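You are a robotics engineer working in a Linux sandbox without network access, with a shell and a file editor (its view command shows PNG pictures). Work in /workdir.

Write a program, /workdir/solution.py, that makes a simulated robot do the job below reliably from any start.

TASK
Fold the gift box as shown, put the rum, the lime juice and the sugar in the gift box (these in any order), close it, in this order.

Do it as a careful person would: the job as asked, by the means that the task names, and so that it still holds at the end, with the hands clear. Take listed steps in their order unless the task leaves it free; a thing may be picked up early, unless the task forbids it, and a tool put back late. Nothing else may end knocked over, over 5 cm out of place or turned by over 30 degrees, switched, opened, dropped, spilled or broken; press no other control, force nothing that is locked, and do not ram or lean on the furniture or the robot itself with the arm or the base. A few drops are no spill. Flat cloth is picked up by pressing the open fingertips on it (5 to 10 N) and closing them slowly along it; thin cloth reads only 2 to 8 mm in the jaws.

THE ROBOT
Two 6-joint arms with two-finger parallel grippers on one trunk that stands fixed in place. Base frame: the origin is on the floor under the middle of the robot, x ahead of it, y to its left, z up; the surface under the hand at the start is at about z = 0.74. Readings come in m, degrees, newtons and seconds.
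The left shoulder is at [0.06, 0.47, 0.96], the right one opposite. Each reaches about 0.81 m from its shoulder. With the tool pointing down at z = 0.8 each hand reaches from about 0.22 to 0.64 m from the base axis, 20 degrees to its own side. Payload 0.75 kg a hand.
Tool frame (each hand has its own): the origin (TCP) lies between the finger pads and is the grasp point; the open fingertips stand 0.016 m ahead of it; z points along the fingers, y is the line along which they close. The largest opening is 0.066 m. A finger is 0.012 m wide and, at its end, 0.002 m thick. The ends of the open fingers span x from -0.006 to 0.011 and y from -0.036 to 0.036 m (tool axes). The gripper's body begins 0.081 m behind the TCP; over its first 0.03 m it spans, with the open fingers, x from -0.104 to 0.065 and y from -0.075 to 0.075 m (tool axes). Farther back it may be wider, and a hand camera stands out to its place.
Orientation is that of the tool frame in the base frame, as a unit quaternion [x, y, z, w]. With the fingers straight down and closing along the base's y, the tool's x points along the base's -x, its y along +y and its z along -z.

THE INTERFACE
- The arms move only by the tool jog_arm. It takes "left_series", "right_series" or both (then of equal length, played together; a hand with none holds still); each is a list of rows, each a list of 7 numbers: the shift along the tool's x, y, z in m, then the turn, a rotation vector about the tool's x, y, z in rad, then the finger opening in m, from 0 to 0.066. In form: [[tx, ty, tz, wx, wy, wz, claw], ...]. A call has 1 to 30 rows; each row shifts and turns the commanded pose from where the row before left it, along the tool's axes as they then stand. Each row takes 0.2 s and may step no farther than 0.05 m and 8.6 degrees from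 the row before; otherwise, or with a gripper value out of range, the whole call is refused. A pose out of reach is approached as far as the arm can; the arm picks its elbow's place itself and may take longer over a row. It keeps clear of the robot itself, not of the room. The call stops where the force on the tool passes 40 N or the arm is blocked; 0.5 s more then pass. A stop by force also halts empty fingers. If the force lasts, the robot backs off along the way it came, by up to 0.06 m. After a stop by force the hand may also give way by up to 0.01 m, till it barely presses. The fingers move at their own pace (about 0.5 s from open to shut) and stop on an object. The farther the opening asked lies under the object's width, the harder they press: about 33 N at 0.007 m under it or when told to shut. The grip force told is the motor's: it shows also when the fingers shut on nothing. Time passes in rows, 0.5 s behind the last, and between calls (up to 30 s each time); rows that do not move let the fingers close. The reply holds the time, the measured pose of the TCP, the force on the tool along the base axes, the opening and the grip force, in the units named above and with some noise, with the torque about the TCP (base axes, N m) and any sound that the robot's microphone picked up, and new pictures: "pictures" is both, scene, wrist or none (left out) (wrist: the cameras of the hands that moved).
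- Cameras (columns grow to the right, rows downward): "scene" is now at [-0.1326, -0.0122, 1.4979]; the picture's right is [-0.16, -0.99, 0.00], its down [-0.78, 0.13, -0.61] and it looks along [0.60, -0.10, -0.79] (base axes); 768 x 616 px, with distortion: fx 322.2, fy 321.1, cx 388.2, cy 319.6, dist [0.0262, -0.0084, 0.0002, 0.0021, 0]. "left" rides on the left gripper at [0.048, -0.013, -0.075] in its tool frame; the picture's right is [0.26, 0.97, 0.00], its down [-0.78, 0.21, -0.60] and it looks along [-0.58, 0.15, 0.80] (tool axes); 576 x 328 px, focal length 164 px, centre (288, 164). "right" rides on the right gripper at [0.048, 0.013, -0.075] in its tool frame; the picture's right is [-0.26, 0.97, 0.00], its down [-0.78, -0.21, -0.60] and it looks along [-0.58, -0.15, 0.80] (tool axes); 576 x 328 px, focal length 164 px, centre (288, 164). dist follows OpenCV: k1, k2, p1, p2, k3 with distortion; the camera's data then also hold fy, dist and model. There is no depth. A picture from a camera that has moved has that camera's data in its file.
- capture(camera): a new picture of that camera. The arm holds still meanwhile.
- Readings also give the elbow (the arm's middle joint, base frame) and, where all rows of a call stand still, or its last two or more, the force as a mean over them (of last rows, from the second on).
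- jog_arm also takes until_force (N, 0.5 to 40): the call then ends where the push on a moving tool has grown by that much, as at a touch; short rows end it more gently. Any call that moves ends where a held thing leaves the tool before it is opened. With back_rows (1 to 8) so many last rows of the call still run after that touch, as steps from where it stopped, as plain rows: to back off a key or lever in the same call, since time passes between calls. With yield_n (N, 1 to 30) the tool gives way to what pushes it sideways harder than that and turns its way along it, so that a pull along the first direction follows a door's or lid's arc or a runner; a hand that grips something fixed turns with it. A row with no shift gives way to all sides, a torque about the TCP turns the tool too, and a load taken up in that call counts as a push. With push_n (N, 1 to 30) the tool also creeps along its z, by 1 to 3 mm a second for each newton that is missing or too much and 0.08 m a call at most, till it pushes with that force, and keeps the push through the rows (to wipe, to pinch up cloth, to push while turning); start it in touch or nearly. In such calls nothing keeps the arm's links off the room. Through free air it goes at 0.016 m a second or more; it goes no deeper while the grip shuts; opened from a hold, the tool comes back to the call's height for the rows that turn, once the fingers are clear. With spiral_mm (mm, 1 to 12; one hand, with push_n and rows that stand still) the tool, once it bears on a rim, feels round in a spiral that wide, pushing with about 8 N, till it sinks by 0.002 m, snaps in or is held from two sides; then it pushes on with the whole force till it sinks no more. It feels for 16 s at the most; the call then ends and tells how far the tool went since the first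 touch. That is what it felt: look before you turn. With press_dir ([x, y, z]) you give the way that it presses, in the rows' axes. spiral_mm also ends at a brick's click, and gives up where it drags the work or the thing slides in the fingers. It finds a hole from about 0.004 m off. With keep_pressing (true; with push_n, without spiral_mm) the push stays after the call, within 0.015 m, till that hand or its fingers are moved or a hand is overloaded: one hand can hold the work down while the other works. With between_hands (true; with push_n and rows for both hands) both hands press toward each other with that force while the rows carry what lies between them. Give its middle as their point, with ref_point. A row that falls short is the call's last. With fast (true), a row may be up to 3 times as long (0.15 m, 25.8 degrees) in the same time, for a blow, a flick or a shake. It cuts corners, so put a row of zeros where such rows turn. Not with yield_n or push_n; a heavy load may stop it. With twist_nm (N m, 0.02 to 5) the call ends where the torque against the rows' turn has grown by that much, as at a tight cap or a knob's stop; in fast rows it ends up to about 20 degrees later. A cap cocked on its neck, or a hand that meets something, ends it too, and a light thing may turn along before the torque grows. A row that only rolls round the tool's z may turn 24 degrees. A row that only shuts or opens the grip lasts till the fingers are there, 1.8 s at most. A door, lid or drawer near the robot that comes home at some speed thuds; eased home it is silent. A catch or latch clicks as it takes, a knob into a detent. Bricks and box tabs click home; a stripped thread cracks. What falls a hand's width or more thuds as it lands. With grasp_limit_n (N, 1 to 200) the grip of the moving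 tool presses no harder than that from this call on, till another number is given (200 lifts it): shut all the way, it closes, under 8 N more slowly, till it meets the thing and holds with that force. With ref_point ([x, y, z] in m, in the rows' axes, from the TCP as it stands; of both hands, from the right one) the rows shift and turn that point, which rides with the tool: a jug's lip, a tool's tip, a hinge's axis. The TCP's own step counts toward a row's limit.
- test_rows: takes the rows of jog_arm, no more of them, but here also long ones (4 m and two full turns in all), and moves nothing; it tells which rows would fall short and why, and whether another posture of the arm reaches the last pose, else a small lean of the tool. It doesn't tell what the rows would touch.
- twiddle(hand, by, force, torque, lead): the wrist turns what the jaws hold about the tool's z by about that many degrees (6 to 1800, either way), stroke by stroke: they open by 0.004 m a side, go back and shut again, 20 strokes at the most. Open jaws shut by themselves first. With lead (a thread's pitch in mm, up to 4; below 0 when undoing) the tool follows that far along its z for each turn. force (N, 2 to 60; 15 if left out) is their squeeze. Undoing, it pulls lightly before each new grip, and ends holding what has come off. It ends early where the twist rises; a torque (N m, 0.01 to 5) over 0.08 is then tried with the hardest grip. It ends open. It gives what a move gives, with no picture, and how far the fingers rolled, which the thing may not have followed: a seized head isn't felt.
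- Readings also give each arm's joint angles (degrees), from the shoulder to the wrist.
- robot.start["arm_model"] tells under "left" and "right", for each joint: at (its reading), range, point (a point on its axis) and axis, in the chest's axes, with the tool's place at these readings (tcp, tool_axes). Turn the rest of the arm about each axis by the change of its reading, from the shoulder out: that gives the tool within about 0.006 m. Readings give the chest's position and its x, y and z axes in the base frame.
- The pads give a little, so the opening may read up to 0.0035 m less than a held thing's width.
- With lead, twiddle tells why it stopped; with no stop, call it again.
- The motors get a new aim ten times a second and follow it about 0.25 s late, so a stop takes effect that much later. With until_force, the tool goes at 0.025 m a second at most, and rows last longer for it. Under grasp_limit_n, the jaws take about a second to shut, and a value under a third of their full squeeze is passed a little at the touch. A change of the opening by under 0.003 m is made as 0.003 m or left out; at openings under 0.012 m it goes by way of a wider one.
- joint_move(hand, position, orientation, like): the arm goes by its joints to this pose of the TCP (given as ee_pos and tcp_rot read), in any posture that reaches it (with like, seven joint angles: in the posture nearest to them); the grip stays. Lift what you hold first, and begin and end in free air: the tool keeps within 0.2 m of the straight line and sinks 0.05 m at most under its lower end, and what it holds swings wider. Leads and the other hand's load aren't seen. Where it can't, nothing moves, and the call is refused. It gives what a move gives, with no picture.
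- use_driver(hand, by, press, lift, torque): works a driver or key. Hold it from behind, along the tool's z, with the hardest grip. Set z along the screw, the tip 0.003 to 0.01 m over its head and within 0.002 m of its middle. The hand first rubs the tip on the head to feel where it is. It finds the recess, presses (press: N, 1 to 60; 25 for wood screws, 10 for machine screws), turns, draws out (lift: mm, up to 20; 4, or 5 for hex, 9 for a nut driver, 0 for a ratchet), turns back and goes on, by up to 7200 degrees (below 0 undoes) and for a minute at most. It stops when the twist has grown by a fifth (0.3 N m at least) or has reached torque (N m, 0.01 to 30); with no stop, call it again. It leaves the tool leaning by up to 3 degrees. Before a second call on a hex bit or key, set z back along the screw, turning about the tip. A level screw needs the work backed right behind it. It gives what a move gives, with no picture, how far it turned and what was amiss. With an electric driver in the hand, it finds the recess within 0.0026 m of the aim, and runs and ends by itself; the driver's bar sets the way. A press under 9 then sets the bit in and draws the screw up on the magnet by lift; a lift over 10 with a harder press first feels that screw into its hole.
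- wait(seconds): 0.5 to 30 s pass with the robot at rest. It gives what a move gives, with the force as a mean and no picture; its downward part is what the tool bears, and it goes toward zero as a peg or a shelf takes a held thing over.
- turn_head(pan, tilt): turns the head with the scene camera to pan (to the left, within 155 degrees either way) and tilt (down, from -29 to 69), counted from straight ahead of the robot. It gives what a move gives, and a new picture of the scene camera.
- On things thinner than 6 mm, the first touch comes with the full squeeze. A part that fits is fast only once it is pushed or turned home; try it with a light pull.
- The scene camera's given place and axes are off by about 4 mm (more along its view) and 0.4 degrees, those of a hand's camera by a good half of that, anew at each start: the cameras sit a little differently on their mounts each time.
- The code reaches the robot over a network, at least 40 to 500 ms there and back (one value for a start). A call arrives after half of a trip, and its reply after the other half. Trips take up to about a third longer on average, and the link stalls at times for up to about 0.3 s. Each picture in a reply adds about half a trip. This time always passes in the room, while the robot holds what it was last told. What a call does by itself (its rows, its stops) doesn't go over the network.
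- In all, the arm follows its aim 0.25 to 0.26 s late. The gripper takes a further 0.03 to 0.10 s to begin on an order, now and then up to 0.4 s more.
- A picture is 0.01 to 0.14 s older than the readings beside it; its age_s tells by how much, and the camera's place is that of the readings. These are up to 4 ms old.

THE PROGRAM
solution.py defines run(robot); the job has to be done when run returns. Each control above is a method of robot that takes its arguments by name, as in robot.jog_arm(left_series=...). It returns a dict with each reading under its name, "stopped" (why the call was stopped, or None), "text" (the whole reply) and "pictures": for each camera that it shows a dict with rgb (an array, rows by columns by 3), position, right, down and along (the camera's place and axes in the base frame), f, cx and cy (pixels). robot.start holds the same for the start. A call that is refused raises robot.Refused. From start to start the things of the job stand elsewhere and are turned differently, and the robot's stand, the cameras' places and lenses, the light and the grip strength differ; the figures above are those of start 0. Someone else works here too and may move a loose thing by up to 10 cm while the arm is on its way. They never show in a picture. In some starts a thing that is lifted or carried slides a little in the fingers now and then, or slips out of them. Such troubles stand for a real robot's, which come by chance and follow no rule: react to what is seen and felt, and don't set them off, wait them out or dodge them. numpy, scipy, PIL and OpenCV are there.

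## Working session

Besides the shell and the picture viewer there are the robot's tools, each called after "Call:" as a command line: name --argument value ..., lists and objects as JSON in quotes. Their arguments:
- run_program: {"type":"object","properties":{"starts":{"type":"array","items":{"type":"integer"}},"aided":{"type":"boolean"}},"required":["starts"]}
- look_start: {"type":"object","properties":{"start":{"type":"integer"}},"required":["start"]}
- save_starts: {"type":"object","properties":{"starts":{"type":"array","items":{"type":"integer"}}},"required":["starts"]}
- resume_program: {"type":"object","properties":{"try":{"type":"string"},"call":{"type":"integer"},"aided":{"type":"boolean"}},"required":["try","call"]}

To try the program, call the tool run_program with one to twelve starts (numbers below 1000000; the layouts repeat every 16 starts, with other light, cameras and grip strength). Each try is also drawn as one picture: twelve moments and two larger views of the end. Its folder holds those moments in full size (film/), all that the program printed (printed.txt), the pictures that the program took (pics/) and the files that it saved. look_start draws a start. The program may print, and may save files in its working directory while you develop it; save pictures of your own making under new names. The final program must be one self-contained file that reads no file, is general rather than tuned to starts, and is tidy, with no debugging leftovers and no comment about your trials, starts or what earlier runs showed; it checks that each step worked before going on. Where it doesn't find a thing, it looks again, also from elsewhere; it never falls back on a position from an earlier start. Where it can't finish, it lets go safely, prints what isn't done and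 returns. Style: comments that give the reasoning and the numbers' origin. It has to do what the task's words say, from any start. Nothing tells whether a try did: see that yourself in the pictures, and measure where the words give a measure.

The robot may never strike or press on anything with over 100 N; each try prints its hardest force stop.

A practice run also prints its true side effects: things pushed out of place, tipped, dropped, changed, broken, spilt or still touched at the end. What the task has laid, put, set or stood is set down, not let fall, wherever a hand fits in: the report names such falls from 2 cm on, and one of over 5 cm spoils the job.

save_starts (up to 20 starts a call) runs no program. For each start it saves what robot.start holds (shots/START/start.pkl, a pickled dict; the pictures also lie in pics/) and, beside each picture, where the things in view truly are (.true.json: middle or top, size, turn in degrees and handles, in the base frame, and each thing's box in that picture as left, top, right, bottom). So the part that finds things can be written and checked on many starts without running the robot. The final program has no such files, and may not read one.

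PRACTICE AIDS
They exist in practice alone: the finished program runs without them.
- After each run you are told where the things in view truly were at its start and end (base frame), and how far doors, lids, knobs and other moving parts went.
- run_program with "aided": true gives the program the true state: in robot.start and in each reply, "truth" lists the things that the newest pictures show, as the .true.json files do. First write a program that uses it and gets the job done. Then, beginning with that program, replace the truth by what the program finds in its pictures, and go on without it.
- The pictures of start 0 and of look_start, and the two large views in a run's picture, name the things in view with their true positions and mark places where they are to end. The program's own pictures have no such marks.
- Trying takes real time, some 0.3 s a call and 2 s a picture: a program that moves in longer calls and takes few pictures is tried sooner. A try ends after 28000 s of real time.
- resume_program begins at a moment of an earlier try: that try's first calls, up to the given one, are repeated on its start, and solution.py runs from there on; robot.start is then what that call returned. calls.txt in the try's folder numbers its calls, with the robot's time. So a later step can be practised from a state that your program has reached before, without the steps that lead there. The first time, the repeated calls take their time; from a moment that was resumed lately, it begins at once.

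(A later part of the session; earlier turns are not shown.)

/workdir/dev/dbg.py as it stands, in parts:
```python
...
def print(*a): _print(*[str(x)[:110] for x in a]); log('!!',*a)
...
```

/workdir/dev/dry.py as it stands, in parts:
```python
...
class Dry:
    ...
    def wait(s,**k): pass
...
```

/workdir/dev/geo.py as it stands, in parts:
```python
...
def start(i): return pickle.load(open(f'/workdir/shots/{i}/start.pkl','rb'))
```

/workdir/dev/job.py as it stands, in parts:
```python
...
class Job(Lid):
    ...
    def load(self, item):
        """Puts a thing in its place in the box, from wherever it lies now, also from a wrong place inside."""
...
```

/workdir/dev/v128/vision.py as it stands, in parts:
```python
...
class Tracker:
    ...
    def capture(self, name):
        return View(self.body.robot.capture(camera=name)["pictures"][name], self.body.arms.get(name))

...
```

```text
start 365: the program ran to its end; ended at 1422 s after 656 calls; force stops 0; side effects: none; picture: runs/140_start365/film.png
truly, at the start (base frame, m): gift box middle [0.405, 0.076, 0.741], turned 163.0 degrees; rum middle [0.378, 0.393, 0.751], turned 42.0 degrees; gift box inside top [0.405, 0.075, 0.743], turned 163.0 degrees; lime juice middle [0.505, -0.307, 0.75], turned 105.0 degrees; sugar middle [0.287, -0.418, 0.751], turned 164.0 degrees; gift box lid middle [0.337, -0.155, 0.741], turned to 0.0 degrees (shut 90.0, open 0.0); gift box left lid wing middle [0.439, -0.189, 0.741], turned to 0.0 degrees (shut 90.0, open 0.0); gift box lid flap middle [0.304, -0.264, 0.741], turned to 0.0 degrees (shut 90.0, open 0.0); gift box back wall middle [0.37, -0.042, 0.741], turned to -0.0 degrees (shut 90.0, open 0.0); gift box right lid wing middle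 [0.232, -0.128, 0.741], turned to 0.0 degrees (shut 90.0, open 0.0); gift box left back ear middle [0.484, -0.075, 0.741], turned to 0.0 degrees (shut 90.0, open 0.0); gift box right side middle [0.292, 0.11, 0.741], turned to 0.0 degrees (shut 90.0, open 0.0); gift box right back ear middle [0.257, -0.008, 0.741], turned to 0.0 degrees (shut 90.0, open 0.0); gift box right front ear middle [0.327, 0.227, 0.741], turned to -0.0 degrees (shut 90.0, open 0.0); gift box front wall middle [0.44, 0.195, 0.741], turned to -0.0 degrees (shut 90.0, open 0.0); gift box left side middle [0.519, 0.043, 0.741], turned to 0.0 degrees (shut 90.0, open 0.0)
truly, at the end (base frame, m): gift box wall top middle [0.356, 0.164, 0.795], turned to 82.1 degrees (shut 90.0, open 0.0); gift box front wall middle [0.356, 0.168, 0.768], turned to 89.5 degrees (shut 90.0, open 0.0); gift box inner wall middle [0.356, 0.161, 0.769], turned to 97.1 degrees (shut 90.0, open 0.0); gift box lid flap middle [0.357, 0.156, 0.773], turned to 88.0 degrees (shut 90.0, open 0.0); gift box lid middle [0.359, 0.064, 0.795], turned to 91.8 degrees (shut 90.0, open 0.0); gift box right lid wing middle [0.274, 0.065, 0.774], turned to 94.3 degrees (shut 90.0, open 0.0); gift box right side middle [0.267, 0.068, 0.768], turned to 89.6 degrees (shut 90.0, open 0.0); gift box left side middle [0.451, 0.074, 0.768], turned to 89.6 degrees (shut 90.0, open 0.0); gift box back wall middle [0.362, -0.027, 0.768], turned to 88.1 degrees (shut 90.0, open 0.0)
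truly, parts that move: gift box lid turns from 90 (shut) to 0 (open) degrees: 0 at the start, -1.8 to 91.9 on the way, 91.8 at the end; gift box left lid wing turns from 90 (shut) to 0 (open) degrees: 0 at the start, -0.5 to 164.3 on the way, 94 at the end; gift box lid flap turns from 90 (shut) to 0 (open) degrees: 0 at the start, -10.2 to 142.9 on the way, 88 at the end; gift box back wall turns from 90 (shut) to 0 (open) degrees: -0 at the start, -3.2 to 90.8 on the way, 88.1 at the end; gift box right lid wing turns from 90 (shut) to 0 (open) degrees: 0 at the start, 0 to 163.5 on the way, 94.3 at the end; gift box left back ear turns from 90 (shut) to 0 (open) degrees: 0 at the start, -76.1 to 172 on the way, 94.2 at the end; gift box right side turns from 90 (shut) to 0 (open) degrees: 0 at the start, 0 to 161.4 on the way, 89.6 at the end; gift box right back ear turns from 90 (shut) to 0 (open) degrees: 0 at the start, -78.8 to 172 on the way, 94.2 at the end
The box is folded, filled and closed.

start 366: the program ran to its end; ended at 1482 s after 638 calls; force stops 0; side effects: none; picture: runs/140_start366/film.png
truly, at the start (base frame, m): gift box middle [0.34, 0.096, 0.741], turned -155.0 degrees; rum middle [0.305, 0.399, 0.751], turned -36.0 degrees; gift box inside top [0.34, 0.094, 0.743], turned -155.0 degrees; lime juice middle [0.56, -0.338, 0.75], turned 31.0 degrees; sugar middle [0.361, -0.371, 0.751], turned 12.0 degrees; gift box right back ear middle [0.286, -0.065, 0.741], turned to 0.0 degrees (shut 90.0, open 0.0); gift box right lid wing middle [0.348, -0.172, 0.741], turned to 0.0 degrees (shut 90.0, open 0.0); gift box front wall middle [0.287, 0.207, 0.741], turned to -0.0 degrees (shut 90.0, open 0.0); gift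 box right front ear middle [0.18, 0.156, 0.741], turned to -0.0 degrees (shut 90.0, open 0.0); gift box right side middle [0.233, 0.045, 0.741], turned to 0.0 degrees (shut 90.0, open 0.0); gift box wall top middle [0.274, 0.234, 0.741], turned to -0.0 degrees (shut 90.0, open 0.0); gift box back wall middle [0.393, -0.015, 0.741], turned to -0.0 degrees (shut 90.0, open 0.0); gift box inner wall middle [0.261, 0.261, 0.741], turned to 0.0 degrees (shut 90.0, open 0.0); gift box lid middle [0.443, -0.122, 0.741], turned to 0.0 degrees (shut 90.0, open 0.0); gift box left front ear middle [0.394, 0.257, 0.741], turned to -0.0 degrees (shut 90.0, open 0.0); gift box left side middle [0.446, 0.147, 0.741], turned to 0.0 degrees (shut 90.0, open 0.0)
truly, at the end (base frame, m): gift box wall top middle [0.368, 0.165, 0.795], turned to 83.2 degrees (shut 90.0, open 0.0); gift box front wall middle [0.367, 0.169, 0.768], turned to 89.5 degrees (shut 90.0, open 0.0); gift box inner wall middle [0.368, 0.162, 0.769], turned to 95.9 degrees (shut 90.0, open 0.0); gift box lid middle [0.369, 0.065, 0.791], turned to 93.9 degrees (shut 90.0, open 0.0); gift box right side middle [0.278, 0.071, 0.768], turned to 91.4 degrees (shut 90.0, open 0.0); gift box left side middle [0.46, 0.073, 0.768], turned to 89.7 degrees (shut 90.0, open 0.0); gift box back wall middle [0.37, -0.026, 0.768], turned to 88.1 degrees (shut 90.0, open 0.0)
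truly, parts that move: gift box right back ear turns from 90 (shut) to 0 (open) degrees: 0 at the start, -78.9 to 172 on the way, 94.4 at the end; gift box right lid wing turns from 90 (shut) to 0 (open) degrees: 0 at the start, 0 to 163.8 on the way, 95 at the end; gift box front wall turns from 90 (shut) to 0 (open) degrees: -0 at the start, -0.1 to 90.5 on the way, 89.5 at the end; gift box right front ear turns from 90 (shut) to 0 (open) degrees: -0 at the start, -78.9 to 165 on the way, 89.6 at the end; gift box right side turns from 90 (shut) to 0 (open) degrees: 0 at the start, 0 to 161.8 on the way, 91.4 at the end; gift box wall top turns from 90 (shut) to 0 (open) degrees: -0 at the start, -0 to 98.4 on the way, 83.2 at the end; gift box back wall turns from 90 (shut) to 0 (open) degrees: -0 at the start, -3.1 to 90.8 on the way, 88.1 at the end; gift box inner wall turns from 90 (shut) to 0 (open) degrees: 0 at the start, 0 to 111.2 on the way, 95.9 at the end
The box is folded, filled and closed.

start 367: the program ran to its end; ended at 1461 s after 664 calls; force stops 0; side effects: none; picture: runs/140_start367/film.png
truly, at the start (base frame, m): gift box middle [0.399, 0.014, 0.741], turned 157.0 degrees; rum middle [0.544, 0.342, 0.751], turned 46.0 degrees; gift box inside top [0.399, 0.013, 0.743], turned 157.0 degrees; lime juice middle [0.417, -0.416, 0.75], turned 27.0 degrees; sugar middle [0.387, -0.548, 0.751], turned 169.0 degrees; gift box right side middle [0.291, 0.06, 0.741], turned to 0.0 degrees (shut 90.0, open 0.0); gift box right front ear middle [0.338, 0.173, 0.741], turned to -0.0 degrees (shut 90.0, open 0.0); gift box front wall middle [0.447, 0.128, 0.741], turned to -0.0 degrees (shut 90.0, open 0.0); gift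 box left lid wing middle [0.404, -0.253, 0.741], turned to 0.0 degrees (shut 90.0, open 0.0); gift box right back ear middle [0.243, -0.053, 0.741], turned to 0.0 degrees (shut 90.0, open 0.0); gift box wall top middle [0.459, 0.155, 0.741], turned to -0.0 degrees (shut 90.0, open 0.0); gift box back wall middle [0.352, -0.099, 0.741], turned to -0.0 degrees (shut 90.0, open 0.0); gift box inner wall middle [0.47, 0.183, 0.741], turned to -0.0 degrees (shut 90.0, open 0.0); gift box left side middle [0.508, -0.032, 0.741], turned to 0.0 degrees (shut 90.0, open 0.0); gift box lid flap middle [0.262, -0.313, 0.741], turned to 0.0 degrees (shut 90.0, open 0.0); gift box lid middle [0.306, -0.208, 0.741], turned to 0.0 degrees (shut 90.0, open 0.0)
truly, at the end (base frame, m): gift box wall top middle [0.36, 0.164, 0.795], turned to 81.2 degrees (shut 90.0, open 0.0); gift box front wall middle [0.36, 0.167, 0.768], turned to 89.5 degrees (shut 90.0, open 0.0); gift box inner wall middle [0.36, 0.16, 0.769], turned to 97.9 degrees (shut 90.0, open 0.0); gift box lid flap middle [0.36, 0.156, 0.77], turned to 87.4 degrees (shut 90.0, open 0.0); gift box lid middle [0.363, 0.064, 0.793], turned to 92.5 degrees (shut 90.0, open 0.0); gift box right lid wing middle [0.277, 0.065, 0.772], turned to 93.7 degrees (shut 90.0, open 0.0); gift box right side middle [0.271, 0.068, 0.768], turned to 89.7 degrees (shut 90.0, open 0.0); gift box left side middle [0.454, 0.072, 0.768], turned to 89.7 degrees (shut 90.0, open 0.0)
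truly, parts that move: gift box right side turns from 90 (shut) to 0 (open) degrees: 0 at the start, 0 to 161.7 on the way, 89.7 at the end; gift box right front ear turns from 90 (shut) to 0 (open) degrees: -0 at the start, -78.9 to 162.3 on the way, 89.6 at the end; gift box front wall turns from 90 (shut) to 0 (open) degrees: -0 at the start, -0.1 to 90.5 on the way, 89.5 at the end; gift box left lid wing turns from 90 (shut) to 0 (open) degrees: 0 at the start, -0.1 to 165.2 on the way, 94.7 at the end; gift box right back ear turns from 90 (shut) to 0 (open) degrees: 0 at the start, -78.9 to 172 on the way, 95 at the end; gift box wall top turns from 90 (shut) to 0 (open) degrees: -0 at the start, -0 to 98.1 on the way, 81.2 at the end; gift box back wall turns from 90 (shut) to 0 (open) degrees: -0 at the start, -3.1 to 90.8 on the way, 88.3 at the end; gift box inner wall turns from 90 (shut) to 0 (open) degrees: -0 at the start, -0 to 111 on the way, 97.9 at the end
put in the rum: the rum isn't clear inside the box
The box is folded, filled and closed.

start 368: the program ran to its end; ended at 340 s after 207 calls; force stops 0; side effects: none; picture: runs/140_start368/film.png
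truly, at the start (base frame, m): gift box middle [0.375, -0.069, 0.741], turned -167.0 degrees; rum middle [0.313, 0.324, 0.751], turned 140.0 degrees; gift box inside top [0.375, -0.071, 0.743], turned -167.0 degrees; lime juice middle [0.274, -0.44, 0.75], turned -178.0 degrees; sugar middle [0.512, -0.509, 0.751], turned -35.0 degrees; gift box right front ear middle [0.232, 0.023, 0.741], turned to -0.0 degrees (shut 90.0, open 0.0); gift box front wall middle [0.347, 0.051, 0.741], turned to -0.0 degrees (shut 90.0, open 0.0); gift box right side middle [0.259, -0.096, 0.741], turned to 0.0 degrees (shut 90.0, open 0.0); gift box wall top middle [0.34, 0.08, 0.741], turned to -0.0 degrees (shut 90.0, open 0.0); gift box lid flap middle [0.454, -0.415, 0.741], turned to 0.0 degrees (shut 90.0, open 0.0); gift box inner wall middle [0.334, 0.108, 0.741], turned to -0.0 degrees (shut 90.0, open 0.0); gift box lid middle [0.429, -0.305, 0.741], turned to 0.0 degrees (shut 90.0, open 0.0); gift box right lid wing middle [0.324, -0.332, 0.741], turned to 0.0 degrees (shut 90.0, open 0.0); gift box left front ear middle [0.462, 0.076, 0.741], turned to -0.0 degrees (shut 90.0, open 0.0); gift box left lid wing middle [0.535, -0.284, 0.741], turned to 0.0 degrees (shut 90.0, open 0.0); gift box left side middle [0.49, -0.043, 0.741], turned to 0.0 degrees (shut 90.0, open 0.0)
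truly, at the end (base frame, m): gift box middle [0.375, -0.069, 0.741], turned -167.0 degrees; rum middle [0.313, 0.324, 0.751], turned 140.0 degrees; gift box inside top [0.375, -0.071, 0.743], turned -167.0 degrees; lime juice middle [0.238, -0.358, 0.75], turned -176.0 degrees; sugar middle [0.512, -0.509, 0.751], turned -35.0 degrees; gift box right lid wing middle [0.324, -0.332, 0.741], turned to 0.0 degrees (shut 90.0, open 0.0); gift box lid flap middle [0.454, -0.415, 0.741], turned to 0.0 degrees (shut 90.0, open 0.0); gift box lid middle [0.429, -0.305, 0.741], turned to 0.0 degrees (shut 90.0, open 0.0); gift box right back ear middle [0.287, -0.215, 0.741], turned to 0.0 degrees (shut 90.0, open 0.0); gift box left lid wing middle [0.535, -0.284, 0.741], turned to 0.0 degrees (shut 90.0, open 0.0); gift box back wall middle [0.402, -0.19, 0.741], turned to -0.0 degrees (shut 90.0, open 0.0); gift box left back ear middle [0.517, -0.162, 0.741], turned to 0.0 degrees (shut 90.0, open 0.0); gift box right side middle [0.259, -0.096, 0.741], turned to 0.0 degrees (shut 90.0, open 0.0); gift box inner wall middle [0.334, 0.108, 0.741], turned to -0.0 degrees (shut 90.0, open 0.0); gift box wall top middle [0.34, 0.08, 0.741], turned to -0.0 degrees (shut 90.0, open 0.0); gift box left front ear middle [0.462, 0.076, 0.741], turned to -0.0 degrees (shut 90.0, open 0.0)
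truly, parts that move: gift box right front ear turns from 90 (shut) to 0 (open) degrees: -0 at the start, -0 to -0 on the way, -0 at the end; gift box front wall turns from 90 (shut) to 0 (open) degrees: -0 at the start, -0 to -0 on the way, -0 at the end; gift box right side turns from 90 (shut) to 0 (open) degrees: 0 at the start, 0 to 0 on the way, 0 at the end; gift box wall top turns from 90 (shut) to 0 (open) degrees: -0 at the start, -0 to -0 on the way, -0 at the end; gift box lid flap turns from 90 (shut) to 0 (open) degrees: 0 at the start, 0 to 0 on the way, 0 at the end; gift box inner wall turns from 90 (shut) to 0 (open) degrees: -0 at the start, -0 to -0 on the way, -0 at the end; gift box lid turns from 90 (shut) to 0 (open) degrees: 0 at the start, 0 to 0 on the way, 0 at the end; gift box right lid wing turns from 90 (shut) to 0 (open) degrees: 0 at the start, 0 to 0 on the way, 0 at the end
clear the table: the fingers missed the lime juice
clear the table: the fingers missed the lime juice
clear the table: the fingers missed the lime juice
clear the table: the fingers missed the lime juice
clear the table: the fingers missed the lime juice
clear the table: the fingers missed the lime juice
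clear the table: the fingers missed the lime juice
clear the table: the fingers missed the lime juice
Not done: clear the table, fold the near side, fold the far side, tuck the front ears, tuck the back ears, fold the front wall, crease the far back ear, crease the near back ear, raise the back wall, fold the far wing, fold the near wing, fold the flap, crease the far wing, crease the near wing, crease the lid, raise the back wall again, turn the box, put in the sugar, put in the lime juice, put in the rum, close the box

start 369: the program ran to its end; ended at 1605 s after 626 calls; force stops 0; side effects: none; picture: runs/140_start369/film.png
truly, at the start (base frame, m): gift box middle [0.311, 0.087, 0.741], turned -170.0 degrees; rum middle [0.401, 0.343, 0.751], turned 69.0 degrees; gift box inside top [0.311, 0.085, 0.743], turned -170.0 degrees; lime juice middle [0.532, -0.341, 0.75], turned 23.0 degrees; sugar middle [0.294, -0.395, 0.751], turned 91.0 degrees; gift box left side middle [0.427, 0.109, 0.741], turned to 0.0 degrees (shut 90.0, open 0.0); gift box lid middle [0.355, -0.15, 0.741], turned to 0.0 degrees (shut 90.0, open 0.0); gift box lid flap middle [0.375, -0.262, 0.741], turned to 0.0 degrees (shut 90.0, open 0.0); gift box front wall middle [0.289, 0.208, 0.741], turned to -0.0 degrees (shut 90.0, open 0.0); gift box left lid wing middle [0.462, -0.134, 0.741], turned to 0.0 degrees (shut 90.0, open 0.0); gift box back wall middle [0.333, -0.034, 0.741], turned to -0.0 degrees (shut 90.0, open 0.0); gift box left front ear middle [0.405, 0.229, 0.741], turned to -0.0 degrees (shut 90.0, open 0.0); gift box wall top middle [0.283, 0.238, 0.741], turned to -0.0 degrees (shut 90.0, open 0.0); gift box right lid wing middle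 [0.249, -0.173, 0.741], turned to 0.0 degrees (shut 90.0, open 0.0); gift box right side middle [0.195, 0.066, 0.741], turned to 0.0 degrees (shut 90.0, open 0.0); gift box left back ear middle [0.449, -0.012, 0.741], turned to 0.0 degrees (shut 90.0, open 0.0)
truly, at the end (base frame, m): gift box wall top middle [0.358, 0.165, 0.795], turned to 80.3 degrees (shut 90.0, open 0.0); gift box front wall middle [0.358, 0.169, 0.768], turned to 89.6 degrees (shut 90.0, open 0.0); gift box inner wall middle [0.358, 0.162, 0.77], turned to 98.8 degrees (shut 90.0, open 0.0); gift box lid flap middle [0.358, 0.157, 0.771], turned to 87.5 degrees (shut 90.0, open 0.0); gift box lid middle [0.359, 0.065, 0.794], turned to 92.3 degrees (shut 90.0, open 0.0); gift box right lid wing middle [0.274, 0.067, 0.773], turned to 95.5 degrees (shut 90.0, open 0.0); gift box right side middle [0.267, 0.071, 0.768], turned to 89.6 degrees (shut 90.0, open 0.0); gift box left side middle [0.451, 0.073, 0.768], turned to 89.6 degrees (shut 90.0, open 0.0)
truly, parts that move: gift box left side turns from 90 (shut) to 0 (open) degrees: 0 at the start, -0.1 to 160.8 on the way, 89.6 at the end; gift box lid turns from 90 (shut) to 0 (open) degrees: 0 at the start, -2.3 to 92.7 on the way, 92.3 at the end; gift box lid flap turns from 90 (shut) to 0 (open) degrees: 0 at the start, -14.6 to 149.1 on the way, 87.5 at the end; gift box front wall turns from 90 (shut) to 0 (open) degrees: -0 at the start, -0.1 to 90.5 on the way, 89.6 at the end; gift box left lid wing turns from 90 (shut) to 0 (open) degrees: 0 at the start, 0 to 162.6 on the way, 94.5 at the end; gift box back wall turns from 90 (shut) to 0 (open) degrees: -0 at the start, -3.1 to 90.8 on the way, 88 at the end; gift box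 left front ear turns from 90 (shut) to 0 (open) degrees: -0 at the start, -77.4 to 160.6 on the way, 89.6 at the end; gift box wall top turns from 90 (shut) to 0 (open) degrees: -0 at the start, -0 to 97.5 on the way, 80.3 at the end
The box is folded, filled and closed.
```

```bash
cd /workdir && ls runs/140_start368/pics | grep png | tr '\n' ' '; sed -n '/^class Job/,/def turn_box/p' solution.py
```

```text
000_left.png 000_right.png 000_scene.png 006_scene.png 007_scene.png 009_left.png 012_left.png 014_left.png 017_left.png 019_left.png 022_left.png 029_right.png 031_right.png 034_right.png 037_right.png 039_right.png 042_right.png 047_scene.png 048_scene.png 049_scene.png 050_scene.png 054_right.png 056_right.png 059_right.png 061_right.png 076_scene.png 077_scene.png 078_scene.png 079_scene.png 080_scene.png 084_right.png 086_right.png 100_scene.png 101_scene.png 102_scene.png 103_scene.png 104_scene.png 107_right.png 110_right.png 124_scene.png 125_scene.png 126_scene.png 127_scene.png 128_scene.png 131_right.png 134_right.png 147_scene.png 148_scene.png 149_scene.png 150_scene.png 151_scene.png 154_right.png 156_right.png 170_scene.png 171_scene.png 172_scene.png 173_scene.png 174_scene.png 177_right.png 179_right.png 192_scene.png 193_scene.png 194_scene.png 195_scene.png 196_scene.png 199_right.png 201_right.png 214_scene.png 215_scene.png 216_scene.png 217_scene.png 218_scene.png 221_right.png 223_right.png class Job(Lid):
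    """Handles the things, and runs the steps."""

    def __init__(self, robot):
        super().__init__(robot)
        self.done, self.things = set(), {}

    def survey(self, item):
        """Finds a thing with the scene camera, with the hands moved out of the way if need be."""
        for x, y in ((0.33, 0.42), (0.25, 0.25), (0.27, 0.62), (0.5, 0.6)):
            for hand in HANDS:
                self.park(hand, x, y)
            view = self.eye.capture("scene")
            camera = self.eye.camera("scene", view, self.eye.state)
            halves = [item.find(view, camera, (0.515, s * 0.33), (0.305, 0.33)) for s in (1, -1)]
            score, pose = max(halves, key=lambda found: found[0])
            if score > item.sure:
                self.things[item] = pose
                return
        raise Stop(f"the {item.name} isn't found")

    def in_reach(self, hand, *poses):
        """Whether the arm takes these poses with its elbow and wrist well bent, and shoulder and roll off their stops."""
        postures = (self.arms[hand].posture(pose) for pose in poses)
        shoulder, elbow, wrist, roll = np.radians([67, 22, 15, 160])
        return all(q is not None and q[1] < shoulder and q[2] > elbow and q[4] > wrist and abs(q[5]) < roll
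                   for q in postures)

    @staticmethod
    def grip_on(item, lean, az):
        """The fingers' pose in the thing's axes: by its heavy part, 12 mm down its sides."""
        return frame(tool(0, lean, az), np.array([0, -10 * bool(item.marks), item.height - 12]) / 1000)

    def sight(self, hand, item):
        """Finds a thing again with the camera of the hand over it, as someone may have moved it by up to 10 cm.

        Tells whether it lies about where it was thought to."""
        pose, view = self.things[item], self.eye.capture(hand)
        camera = self.eye.camera(hand, view, self.eye.state)
        score, seen = item.refine(view, camera, pose)
        if score < item.sure:
            score, seen = item.find(view, camera, pose[:2, 3], (0.12, 0.12), pose[2, 3])
        if score < item.least:
            # Sunlight can bleach a thing for this camera. Once the scene camera has found it here again, that has to do.
            need(self.attempt, f"the {item.name} isn't under the hand")
            return True
        if not item.marks and gap(seen, pose)[1] > 90:
            seen = seen @ frame(spin(UP, 180))
        self.things[item], (shift, angle) = seen, gap(seen, pose)
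        need(angle < 60, f"the {item.name} lies another way round")
        return shift < 0.02 and angle < 10

    def pick(self, hand, item, grip, opening=66):
        """Grips a thing, after a look at it from two heights; gives the fingers' pose in its axes."""
        body = self.body
        self.over(hand, self.things[item] @ grip, opening, 110)
        for height in (95, 45):
            for _ in range(3):
                body.move(hand, [lifted(self.things[item] @ grip, height)], 0.015, grasp_limit_n=200)
                if self.sight(hand, item):
                    break
        pose = self.things[item]
        self.settle(hand, lifted(pose @ grip, 22), 0.002)
        body.move(hand, [pose @ grip], 0.005)
        # 22 N are many times the things' weight, and spare the sugar's carton.
        body.grip(hand, 0, 6, grasp_limit_n=22)
        need(self.holds(hand, item.width - 6, item.width + 4), f"the fingers missed the {item.name}")
        grip = frame(grip[:3, :3], [0, *(inverse(pose) @ self.arms[hand].pose)[1:3, 3]])
        body.carrying = hand, item, pose @ grip
        return grip

    def convey(self, hand, goal):
        """Along a straight line, turning about the upright the way round that the wrist allows."""
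        arm = self.arms[hand]
        start, q = arm.aim, arm.goal + arm.error
        angle, end = yaw_of(goal @ inverse(start)), arm.posture(goal)
        need(end is not None, f"the {hand} hand can't reach {goal[:3, 3].round(3)}")
        wrist = (end - q)[[0, 5]] @ arm.axes[[0, 5], 2]
        angle += 2 * np.pi * round((wrist - angle) / (2 * np.pi))
        turned = lambda s: frame(turn([0, 0, s * angle]) @ start[:3, :3], blend(start, goal, s)[:3, 3])
        self.body.move(hand, [turned(s) for s in np.linspace(0, 1, int(abs(angle) / 0.1) + 2)[1:-1]] + [goal], 0.015)

    def set_down(self, hand, item, pose):
        """Lowers the thing till it bears, and opens by just 7 mm, which keeps the fingers off walls and neighbours."""
        arm = self.arms[hand]
        for height in (26, 8):
            self.settle(hand, lifted(pose, height), 0.002)
        self.body.move(hand, [frame(pos=(pose[2, 3] - arm.pose[2, 3] - 0.0015) * UP) @ arm.aim] * 3, 0.004)
        need(self.holds(hand, item.width - 6, item.width + 4), f"the {item.name} slipped from the fingers")
        self.body.carrying = None
        self.body.grip(hand, item.width / 1000 + 0.007, 4, grasp_limit_n=200)
        self.body.move(hand, [lifted(pose, 25), lifted(pose, 75)], 0.008)

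    def put_back(self):
        """A thing that is still in the fingers after a failure goes back to where it was taken from."""
        if self.body.carrying:
            hand, item, pose = self.body.carrying
            if self.holds(hand, item.width - 6, item.width + 4):
                self.body.move(hand, [self.arms[hand].aim] * 2)
                if gap(self.arms[hand].pose, pose)[0] > 0.06:
                    self.rise(hand, 80)
                    self.convey(hand, lifted(pose, 66))
                self.set_down(hand, item, pose)

    def in_the_way(self, item, pose):
        """Whether the blank or the hands would meet a thing that lies here while the box is folded."""
        corners = apply(pose, item.corners)
        # The stretch of table that the blank (0.59 m long) and the hands at its ends take up at the work places.
        if ((corners[:, 0] < 0.575) & (corners[:, 1] > -0.41) & (corners[:, 1] < 0.385)).any():
            return True
        # The blank's outline with 15 mm to spare, on its way there.
        for s in np.linspace(0, 1, 6):
            u, v, _ = apply(inverse(blend(self.eye.box, self.first_place(), s)), corners).T * 1000
            if ((np.abs(u) < 160) & (v > -395) & (v < 225)).any() and s > 0:
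                return True
        return False

    def rake(self, hand, item):
        """Draws a thing that no grip reaches toward the shoulder, with the shut fingertips pressed on its near end.

        From straight above the hand reaches 0.58 m from its shoulder, leaning toward it 0.75 m."""
        shoulder = self.arms[hand].points[0] * [1, 1, 0]

        def way(share):
            """The fingertips' pose after this share of the way; it starts 14 mm inside the top's edge, short of a neck."""
            pose, half = self.things[item], np.array([item.width, item.length]) / 2 - 14
            near = np.clip(apply(inverse(pose), shoulder)[:2] * 1000, -half, [half[0], 5])
            out = apply(pose, [*near / 1000, 0]) * [1, 1, 0] - shoulder
            need(np.linalg.norm(out) > 0.53, f"the {item.name} is out of reach")
            reach, out = np.interp(share, [0, 1], [np.linalg.norm(out), 0.5]), unit(out)
            # These leans keep both the elbow and the wrist bent.
            lean = np.interp(reach, [0.5, 0.58, 0.7, 0.735, 0.75], [18, 28, 42, 50, 55])
            rot = spin(UP, np.degrees(np.arctan2(out[1], out[0]))) @ tool(-lean, 0, 90)
            return frame(rot, shoulder + reach * out + TABLE * UP + (item.height * UP - heel(rot)) / 1000)

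        self.over(hand, way(0), 0, 90)
        for _ in range(3):
            self.body.move(hand, [lifted(way(0), 45)], 0.015, grasp_limit_n=200)
            if self.sight(hand, item):
                break
        self.settle(hand, lifted(way(0), 12), 0.002)
        self.body.move(hand, [way(0)], 0.003, push=-3 * UP)
        self.body.press(hand, -6 * UP)
        need(self.arms[hand].pose[2, 3] > way(0)[2, 3] - item.height / 2000, f"the fingers missed the {item.name}")
        drag = 6 * (0.4 * unit((way(1) - way(0))[:3, 3]) - UP)
        self.body.move(hand, [way(share) for share in np.linspace(0, 1, 9)[1:]], 0.006, push=drag)
        self.body.move(hand, [lifted(way(1), 30)], 0.005)

    def shift(self, item):
        """Lays a thing on a free spot at the side, well in reach, or failing that draws it nearer."""
        pose = self.things[item]
        hand = "left" if pose[1, 3] > 0 else "right"
        others = [other[:2, 3] for thing, other in self.things.items() if thing is not item]
        goals = [spot(x, OWN[hand] * y, yaw) for x in np.arange(max(0.32, self.edge + 0.07), 0.54, 0.03)
                 for y in np.arange(0.44, 0.57, 0.02) for yaw in np.degrees(yaw_of(pose)) + np.arange(-90, 91, 30)]
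        # Farther apart than the longest thing is long, no two can touch; 12 mm allow for the miss in setting down.
        free = lambda goal: all(np.linalg.norm(goal[:2, 3] - other) > 0.135 for other in others)
        goals = [g for g in goals if free(g) and not self.in_the_way(item, frame(pos=-OWN[hand] * 0.012 * V) @ g)]
        goals.sort(key=lambda g: gap(g, pose) @ np.array([1, 0.001]))
        # Leaning farther than this, the gripper's body could meet the table.
        for lean, az in product((0, 12, -12, 24, -24, 36, -36), (0, 180)):
            grip = self.grip_on(item, lean, az)
            if self.in_reach(hand, pose @ grip, lifted(pose @ grip, 100)):
                way = lambda g: (lifted(blend(pose, g, s) @ grip, z) for s, z in ((1, 0), (1, 75), (0.25, 35), (0.5, 35)))
                goal = next((g for g in goals[:40] if self.in_reach(hand, *way(g))), None)
                if goal is not None:
                    break
        else:
            self.rake(hand, item)
            self.survey(item)
            return
        grip = self.pick(hand, item, grip)
        self.rise(hand, 45)
        self.convey(hand, lifted(goal @ grip, 35))
        self.set_down(hand, item, goal @ grip)
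        self.things[item] = goal

    def clear_table(self):
        """Moves aside what would be in the way of the folding."""
        for item in ITEMS:
            self.survey(item)
        for _ in range(2 * len(ITEMS) + 1):
            blocking = [item for item in ITEMS if self.in_the_way(item, self.things[item])]
            if not blocking:
                return
            self.shift(blocking[0])
            self.survey(blocking[0])
        raise Stop("a thing stays in the way")

    def turn_box(self):
```

```bash
cd /workdir && python3 - <<'E'
from PIL import Image, ImageDraw
import glob
fs=sorted(glob.glob('runs/140_start368/pics/*_right.png'))[7:13]
sc=sorted(glob.glob('runs/140_start368/pics/*_scene.png'))
fs=fs[:4]+[sc[3],sc[-1]]
W=Image.new('RGB',(576*3,328*2))
for i,f in enumerate(fs):
    im=Image.open(f).convert('RGB')
    if 'scene' in f: im=im.crop((330,230,700,441)).resize((576,328),Image.LANCZOS)
    ImageDraw.Draw(im).text((4,4),f[5:],fill=(255,0,0))
    W.paste(im,(i%3*576,i//3*328))
W.save('/tmp/o368.png')
E
```

```text
(no output)
```

View /tmp/o368.png

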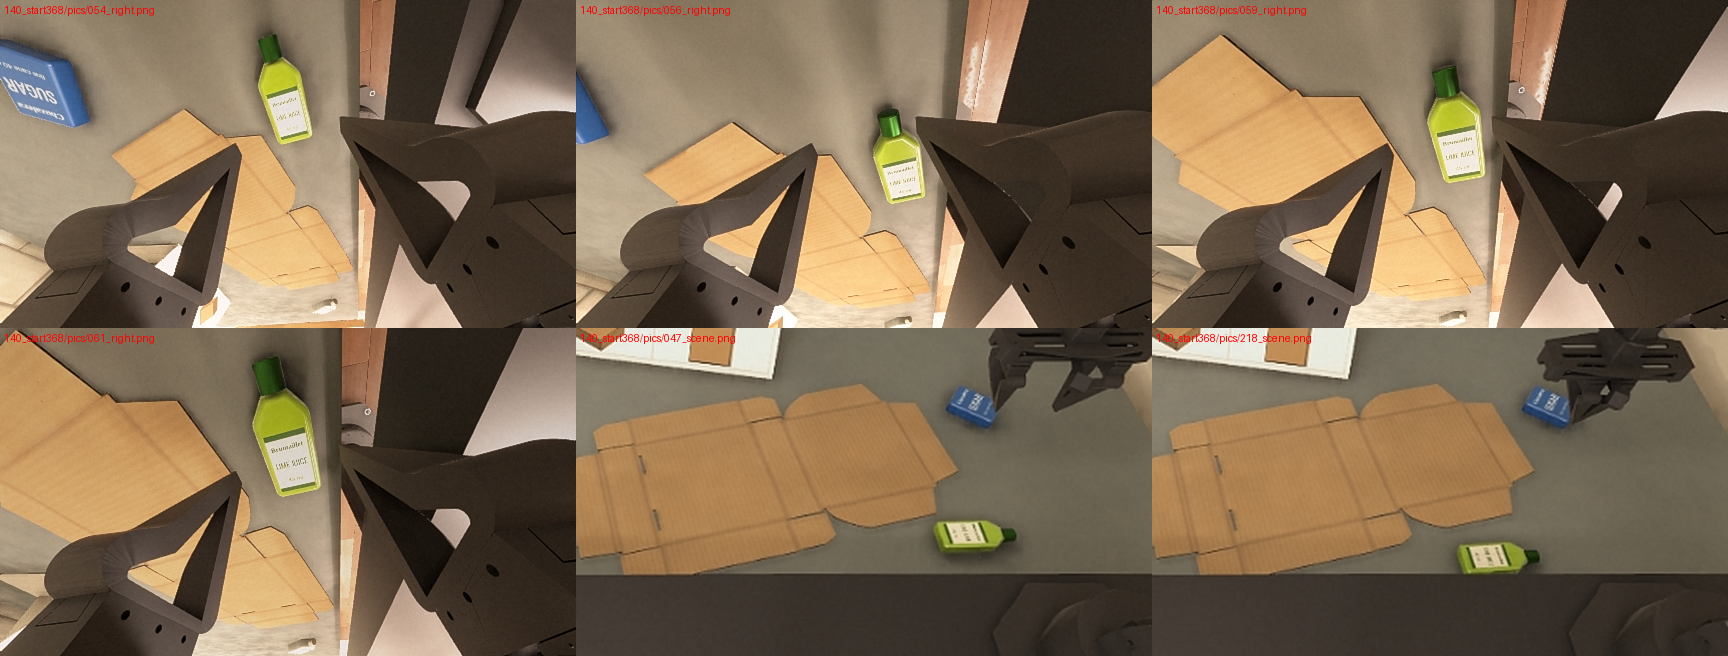

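```bash
cd /workdir && sed -n 44,78p runs/140_start368/calls.txt | awk '{printf "%s:%s:%s  ", $1,$2,substr($4,1,4); if (NR%8==0) print ""}'; echo; sed -n '/^ITEMS/,/^$/p' solution.py | head -30; sed -n 840,858p solution.py
```

```text
44:84.7:jog_  45:84.9:capt  46:88.3:jog_  47:88.4:capt  48:89.9:jog_  49:90.1:capt  50:91.6:jog_  51:92.4:jog_  
52:94.6:jog_  53:96.1:jog_  54:97.7:jog_  55:102.4:jog_  56:103.5:join  57:104.7:jog_  58:106.2:jog_  59:107.5:jog_  
60:108.3:join  61:109.4:turn  62:109.6:capt  63:110.1:capt  64:111.6:capt  65:113.7:capt  66:120.8:jog_  67:121.7:jog_  
68:121.8:capt  69:123.7:jog_  70:123.8:capt  71:125.3:jog_  72:126.2:jog_  73:128.4:jog_  74:129.8:jog_  75:131.5:jog_  
76:136.1:jog_  77:137.2:join  78:138.4:jog_  
ITEMS = (SUGAR, LIME, RUM)

# Sizes and printing as measured. The places keep 10 mm and more from the sides and the front wall, where the lid's wings
# and flap come down, and leave room for a finger on both sides of each thing.
RUM = Item("rum", (52, 125, 22), [mirrored([(26, -62.5), (26, 25), (10, 43)]), strip(9, 43, 62.5)],
           [strip(20, 11.5, 17.5), strip(20, -56.5, -50.5)], whiteness, (0.48, 0.56), (43, 14, 180))
LIME = Item("lime juice", (44, 105, 20), [mirrored([(22, -52.5), (22, 17), (9, 33)]), strip(9, 33, 52.5)],
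            [strip(16, -43, 1)], greenness, (0.41, 0.5), (-46, 22, 168))
SUGAR = Item("sugar", (50, 70, 22), [strip(25, -35, 35)], [], blueness, (0.45, 0.66), (-9, -54, 180))
ITEMS = (SUGAR, LIME, RUM)



# ------------------------------------------------------------------------------------------------------------ The job
# The places below come from the blank's measures in blank_panels: the sides' creases lie at u = +-91.5, those of the
# front and back walls at v = +-96.7, all walls are 53 high, and the lid is 183 long and reaches to u = +-87.2.
# Gripped, one board reads 2 to 4 mm and the double front wall 8 to 9.5 mm. A crease takes about 0.1 N m, that is 2 to 5 N
# at a fingertip, while the loose box slides under 2 to 3 N: so one hand holds it whenever the other folds.

U, V, UP = np.eye(3)
OWN = {"left": 1, "right": -1}  # the sign of y on each hand's own side
```

```bash
cd /workdir && cat > solution.py <<'E'
import numpy as np
def run(robot):
    s=robot.start
    print('right',s['right_ee_pos'],s['right_tcp_rot'],'w',s['right_gripper_width'],'grip',s['right_grasp_force'],'F',s['right_contact_force'],s['right_joint angles'])
    robot.capture(camera='right'); robot.capture(camera='scene')
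    r=robot.wait(seconds=1.5); print('w',r['right_gripper_width'],r['right_grasp_force'])
E
```

```text
(no output)
```

Call:
resume_program --try "140_start368" --call 52 --aided true

```text
start 368: the program ran to its end; ended at 97 s after 3 calls; force stops 0; side effects: none; picture: runs/141_start368/film.png
truly, at the start (base frame, m): gift box middle [0.375, -0.069, 0.741], turned -167.0 degrees; rum middle [0.313, 0.324, 0.751], turned 140.0 degrees; gift box inside top [0.375, -0.071, 0.743], turned -167.0 degrees; lime juice middle [0.274, -0.44, 0.75], turned -178.0 degrees; sugar middle [0.512, -0.509, 0.751], turned -35.0 degrees; gift box right front ear middle [0.232, 0.023, 0.741], turned to -0.0 degrees (shut 90.0, open 0.0); gift box front wall middle [0.347, 0.051, 0.741], turned to -0.0 degrees (shut 90.0, open 0.0); gift box right side middle [0.259, -0.096, 0.741], turned to 0.0 degrees (shut 90.0, open 0.0); gift box wall top middle [0.34, 0.08, 0.741], turned to -0.0 degrees (shut 90.0, open 0.0); gift box lid flap middle [0.454, -0.415, 0.741], turned to 0.0 degrees (shut 90.0, open 0.0); gift box inner wall middle [0.334, 0.108, 0.741], turned to -0.0 degrees (shut 90.0, open 0.0); gift box lid middle [0.429, -0.305, 0.741], turned to 0.0 degrees (shut 90.0, open 0.0); gift box right lid wing middle [0.324, -0.332, 0.741], turned to 0.0 degrees (shut 90.0, open 0.0); gift box left front ear middle [0.462, 0.076, 0.741], turned to -0.0 degrees (shut 90.0, open 0.0); gift box left lid wing middle [0.535, -0.284, 0.741], turned to 0.0 degrees (shut 90.0, open 0.0); gift box left side middle [0.49, -0.043, 0.741], turned to 0.0 degrees (shut 90.0, open 0.0)
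truly, at the end (base frame, m): gift box middle [0.375, -0.069, 0.741], turned -167.0 degrees; rum middle [0.313, 0.324, 0.751], turned 140.0 degrees; gift box inside top [0.375, -0.071, 0.743], turned -167.0 degrees; lime juice middle [0.238, -0.358, 0.75], turned -176.0 degrees; sugar middle [0.512, -0.509, 0.751], turned -35.0 degrees; gift box right lid wing middle [0.324, -0.332, 0.741], turned to 0.0 degrees (shut 90.0, open 0.0); gift box right back ear middle [0.287, -0.215, 0.741], turned to 0.0 degrees (shut 90.0, open 0.0); gift box lid middle [0.429, -0.305, 0.741], turned to 0.0 degrees (shut 90.0, open 0.0); gift box lid flap middle [0.454, -0.415, 0.741], turned to 0.0 degrees (shut 90.0, open 0.0); gift box back wall middle [0.402, -0.19, 0.741], turned to -0.0 degrees (shut 90.0, open 0.0); gift box right side middle [0.259, -0.096, 0.741], turned to 0.0 degrees (shut 90.0, open 0.0); gift box left lid wing middle [0.535, -0.284, 0.741], turned to 0.0 degrees (shut 90.0, open 0.0); gift box left back ear middle [0.517, -0.162, 0.741], turned to 0.0 degrees (shut 90.0, open 0.0); gift box right front ear middle [0.232, 0.023, 0.741], turned to -0.0 degrees (shut 90.0, open 0.0); gift box inner wall middle [0.334, 0.108, 0.741], turned to -0.0 degrees (shut 90.0, open 0.0); gift box left side middle [0.49, -0.043, 0.741], turned to 0.0 degrees (shut 90.0, open 0.0)
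truly, parts that move: gift box right front ear turns from 90 (shut) to 0 (open) degrees: -0 at the start, -0 to -0 on the way, -0 at the end; gift box front wall turns from 90 (shut) to 0 (open) degrees: -0 at the start, -0 to -0 on the way, -0 at the end; gift box right side turns from 90 (shut) to 0 (open) degrees: 0 at the start, 0 to 0 on the way, 0 at the end; gift box wall top turns from 90 (shut) to 0 (open) degrees: -0 at the start, -0 to -0 on the way, -0 at the end; gift box lid flap turns from 90 (shut) to 0 (open) degrees: 0 at the start, 0 to 0 on the way, 0 at the end; gift box inner wall turns from 90 (shut) to 0 (open) degrees: -0 at the start, -0 to -0 on the way, -0 at the end; gift box lid turns from 90 (shut) to 0 (open) degrees: 0 at the start, 0 to 0 on the way, 0 at the end; gift box right lid wing turns from 90 (shut) to 0 (open) degrees: 0 at the start, 0 to 0 on the way, 0 at the end
right [0.2366, -0.3526, 0.7983] [0.733, -0.681, 0.001, 0.004] w 0.0 grip 18.5 F [2.2, -1.1, 5.4] [33.8, 1.1, 0.0, 149.2, -0.5, 30.1, -59.9]
w 0.0 19.0
```

```bash
cd /workdir && cp dev/final_v128.py solution.py; python3 - <<'E'
from PIL import Image
import glob
fs=sorted(glob.glob('runs/141_start368/pics/*.png')); print(fs)
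W=Image.new('RGB',(576*2,328))
for i,f in enumerate(fs[-2:]):
    im=Image.open(f).convert('RGB')
    if 'scene' in f: im=im.crop((440,310,660,435)).resize((576,328),Image.LANCZOS)
    W.paste(im,(i*576,0))
W.save('/tmp/o368b.png')
E
```

```text
['runs/141_start368/pics/069_right.png', 'runs/141_start368/pics/070_scene.png']
```

View /tmp/o368b.png

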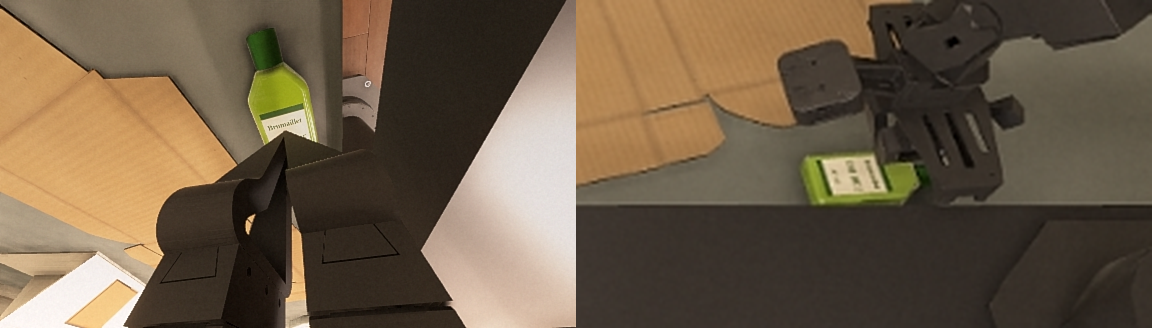

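```bash
cd /workdir && sed -n 66,159p solution.py; python3 - <<'E'
import pickle,glob
s=pickle.load(open(sorted(glob.glob('/workdir/shots/*/start.pkl'))[0],'rb'))
m=s['arm_model']['right']
js=m['joints'] if 'joints' in m else m
print([j['range'] for j in js] if isinstance(js,list) else m)
E
```

```text
TO_TIP = frame(pos=(0, 0, TIP))
# Of the seven joints that are read, the third never turns.
MOVING = [0, 1, 3, 4, 5, 6]
# The wrist's roll is kept short of its stop; a path may ask for a little more, and the roll then just stays behind.
MAX_ROLL, SPARE_ROLL = np.radians([170, 22])
# How soft the joints are (N m per rad): the push of the tool against how far its command lies beyond it.
STIFFNESS = np.array([155.0, 155, 155, 80, 80, 80])


class Stop(Exception):
    """A step can't go on as planned."""


class Arm:
    """Model of one soft arm; all poses are those of the point between the fingertips.

    q are the joint angles as read, and q + error the true ones (the cameras tell the error). goal is where the
    joints are meant to be; the command lies beyond it by what friction, weight and the wanted push take away."""

    def __init__(self, name, start):
        self.name = name
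        model, chest = start["arm_model"][name], np.array(start["chest position"])
        self.axes = np.array([unit(model["axis"][j]) for j in MOVING])
        self.points = np.array(model["point"])[MOVING] + chest
        self.q0 = np.radians(model["at"])[MOVING]
        self.limits = np.radians(model["range"])[MOVING]
        self.limits[5] += [-SPARE_ROLL, SPARE_ROLL]
        u, _, vt = np.linalg.svd(np.array(model["tool_axes"]).T)
        self.home = frame(u @ vt, np.array(model["tcp"]) + chest) @ TO_TIP
        self.error = np.zeros(6)
        # Each joint's sag and friction (degrees of lag): usual values to begin with, which learn() refines, and their doubt.
        self.friction = np.radians([[0, -0.4, 0, 0, -0.2, 0], [0.2, 1.15, 0.58, 0.25, 0.35, 0.25]]).T.copy()
        self.doubt = np.tile(np.diag(np.radians([0.5, 0.15]) ** 2), (6, 1, 1))
        self.read(start)
        self.resync()
        self.opening = float(np.clip(self.width, 0, OPEN))

    def read(self, reply):
        n = self.name
        self.reading = frame(Rotation.from_quat(reply[n + "_tcp_rot"]).as_matrix(), reply[n + "_ee_pos"]) @ TO_TIP
        # The pose is read more finely than the joint angles, so these only serve as the first guess.
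        self.q = self.solve(self.reading, np.radians(reply[n + "_joint angles"])[MOVING])[0]
        self.width = reply[n + "_gripper_width"]
        self.force = np.array(reply[n + "_contact_force"])

    def resync(self):
        """The robot now commands the pose that it measures."""
        self.command, self.goal = self.reading.copy(), self.q.copy()
        self.slack, self.load, self.travel = np.zeros((3, 6))
        self.push = np.zeros(3)

    @property
    def pose(self):
        """Where the fingertips truly are."""
        return self.forward(self.q + self.error)[0]

    @property
    def aim(self):
        """Where they are meant to be."""
        return self.forward(self.goal + self.error)[0]

    def forward(self, q):
        """Pose, Jacobian and places of the joints for these joint angles."""
        rot, pos, axes, points = np.eye(3), np.zeros(3), [], []
        for axis, point, angle in zip(self.axes, self.points, q - self.q0):
            axes.append(rot @ axis)
            points.append(rot @ point + pos)
            step = turn(axis * angle)
            pos = pos + rot @ (point - step @ point)
            rot = rot @ step
        pose, axes, points = frame(rot, pos) @ self.home, np.array(axes), np.array(points)
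        return pose, np.vstack([np.cross(axes, pose[:3, 3] - points).T, axes.T]), points

    def solve(self, pose, q, rounds=40):
        """Joint angles for a pose, by damped Newton steps from q, and the miss that remains."""
        for _ in range(rounds):
            now, jac, _ = self.forward(q)
            miss = np.r_[pose[:3, 3] - now[:3, 3], cv2.Rodrigues(pose[:3, :3] @ now[:3, :3].T)[0].ravel()]
            if np.abs(miss).max() < 2e-5:
                break
            step = np.linalg.solve(jac.T @ jac + 1e-5 * np.eye(6), jac.T @ miss)
            q = np.clip(q + step * min(1, 0.3 / np.abs(step).max()), *self.limits.T)
        return q, np.abs(miss).max()

    def posture(self, pose):
        """True joint angles for a pose, with the elbow up and the wrist bent down; None if out of reach."""
        for roll in (0, 2, -2):
            q, miss = self.solve(pose, np.array([0.7, 0.5, 1.7, 0, 0.9, roll]))
            if miss < 1e-3 and q[4] > 0 and abs(q[3]) < 2.3:
                return q
        return None

{'at': [5.13, -5.11, 0.0, 96.43, 0.0, 89.37, 5.02], 'range': [[-175.0, 175.0], [-104.0, 70.0], [0.0, 0.0], [2.0, 178.0], [-175.0, 175.0], [-105.0, 126.0], [-175.0, 175.0]], 'point': [[0.06, -0.47, -0.048], [0.06, -0.47, 0.0], [0.06, -0.47, 0.0], [0.0925, -0.4671, 0.3041], [0.2916, -0.4492, 0.2995], [0.3912, -0.4403, 0.2972], [0.3899, -0.4404, 0.1925]], 'axis': [[0.0, 0.0, 1.0], [-0.0893, 0.996, 0.0], [0.0, 0.0, 0.0], [-0.0893, 0.996, 0.0], [0.9957, 0.0893, -0.023], [-0.0893, 0.996, 0.0001], [-0.0119, -0.001, -0.9999]], 'slides': [False, False, False, False, False, False, False], 'tcp': [0.3889, -0.4405, 0.0975], 'tool_axes': [[-0.9999, -0.001, 0.0111], [-0.001, 1.0, -0.001], [-0.0111, -0.001, -0.9999]]}
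```

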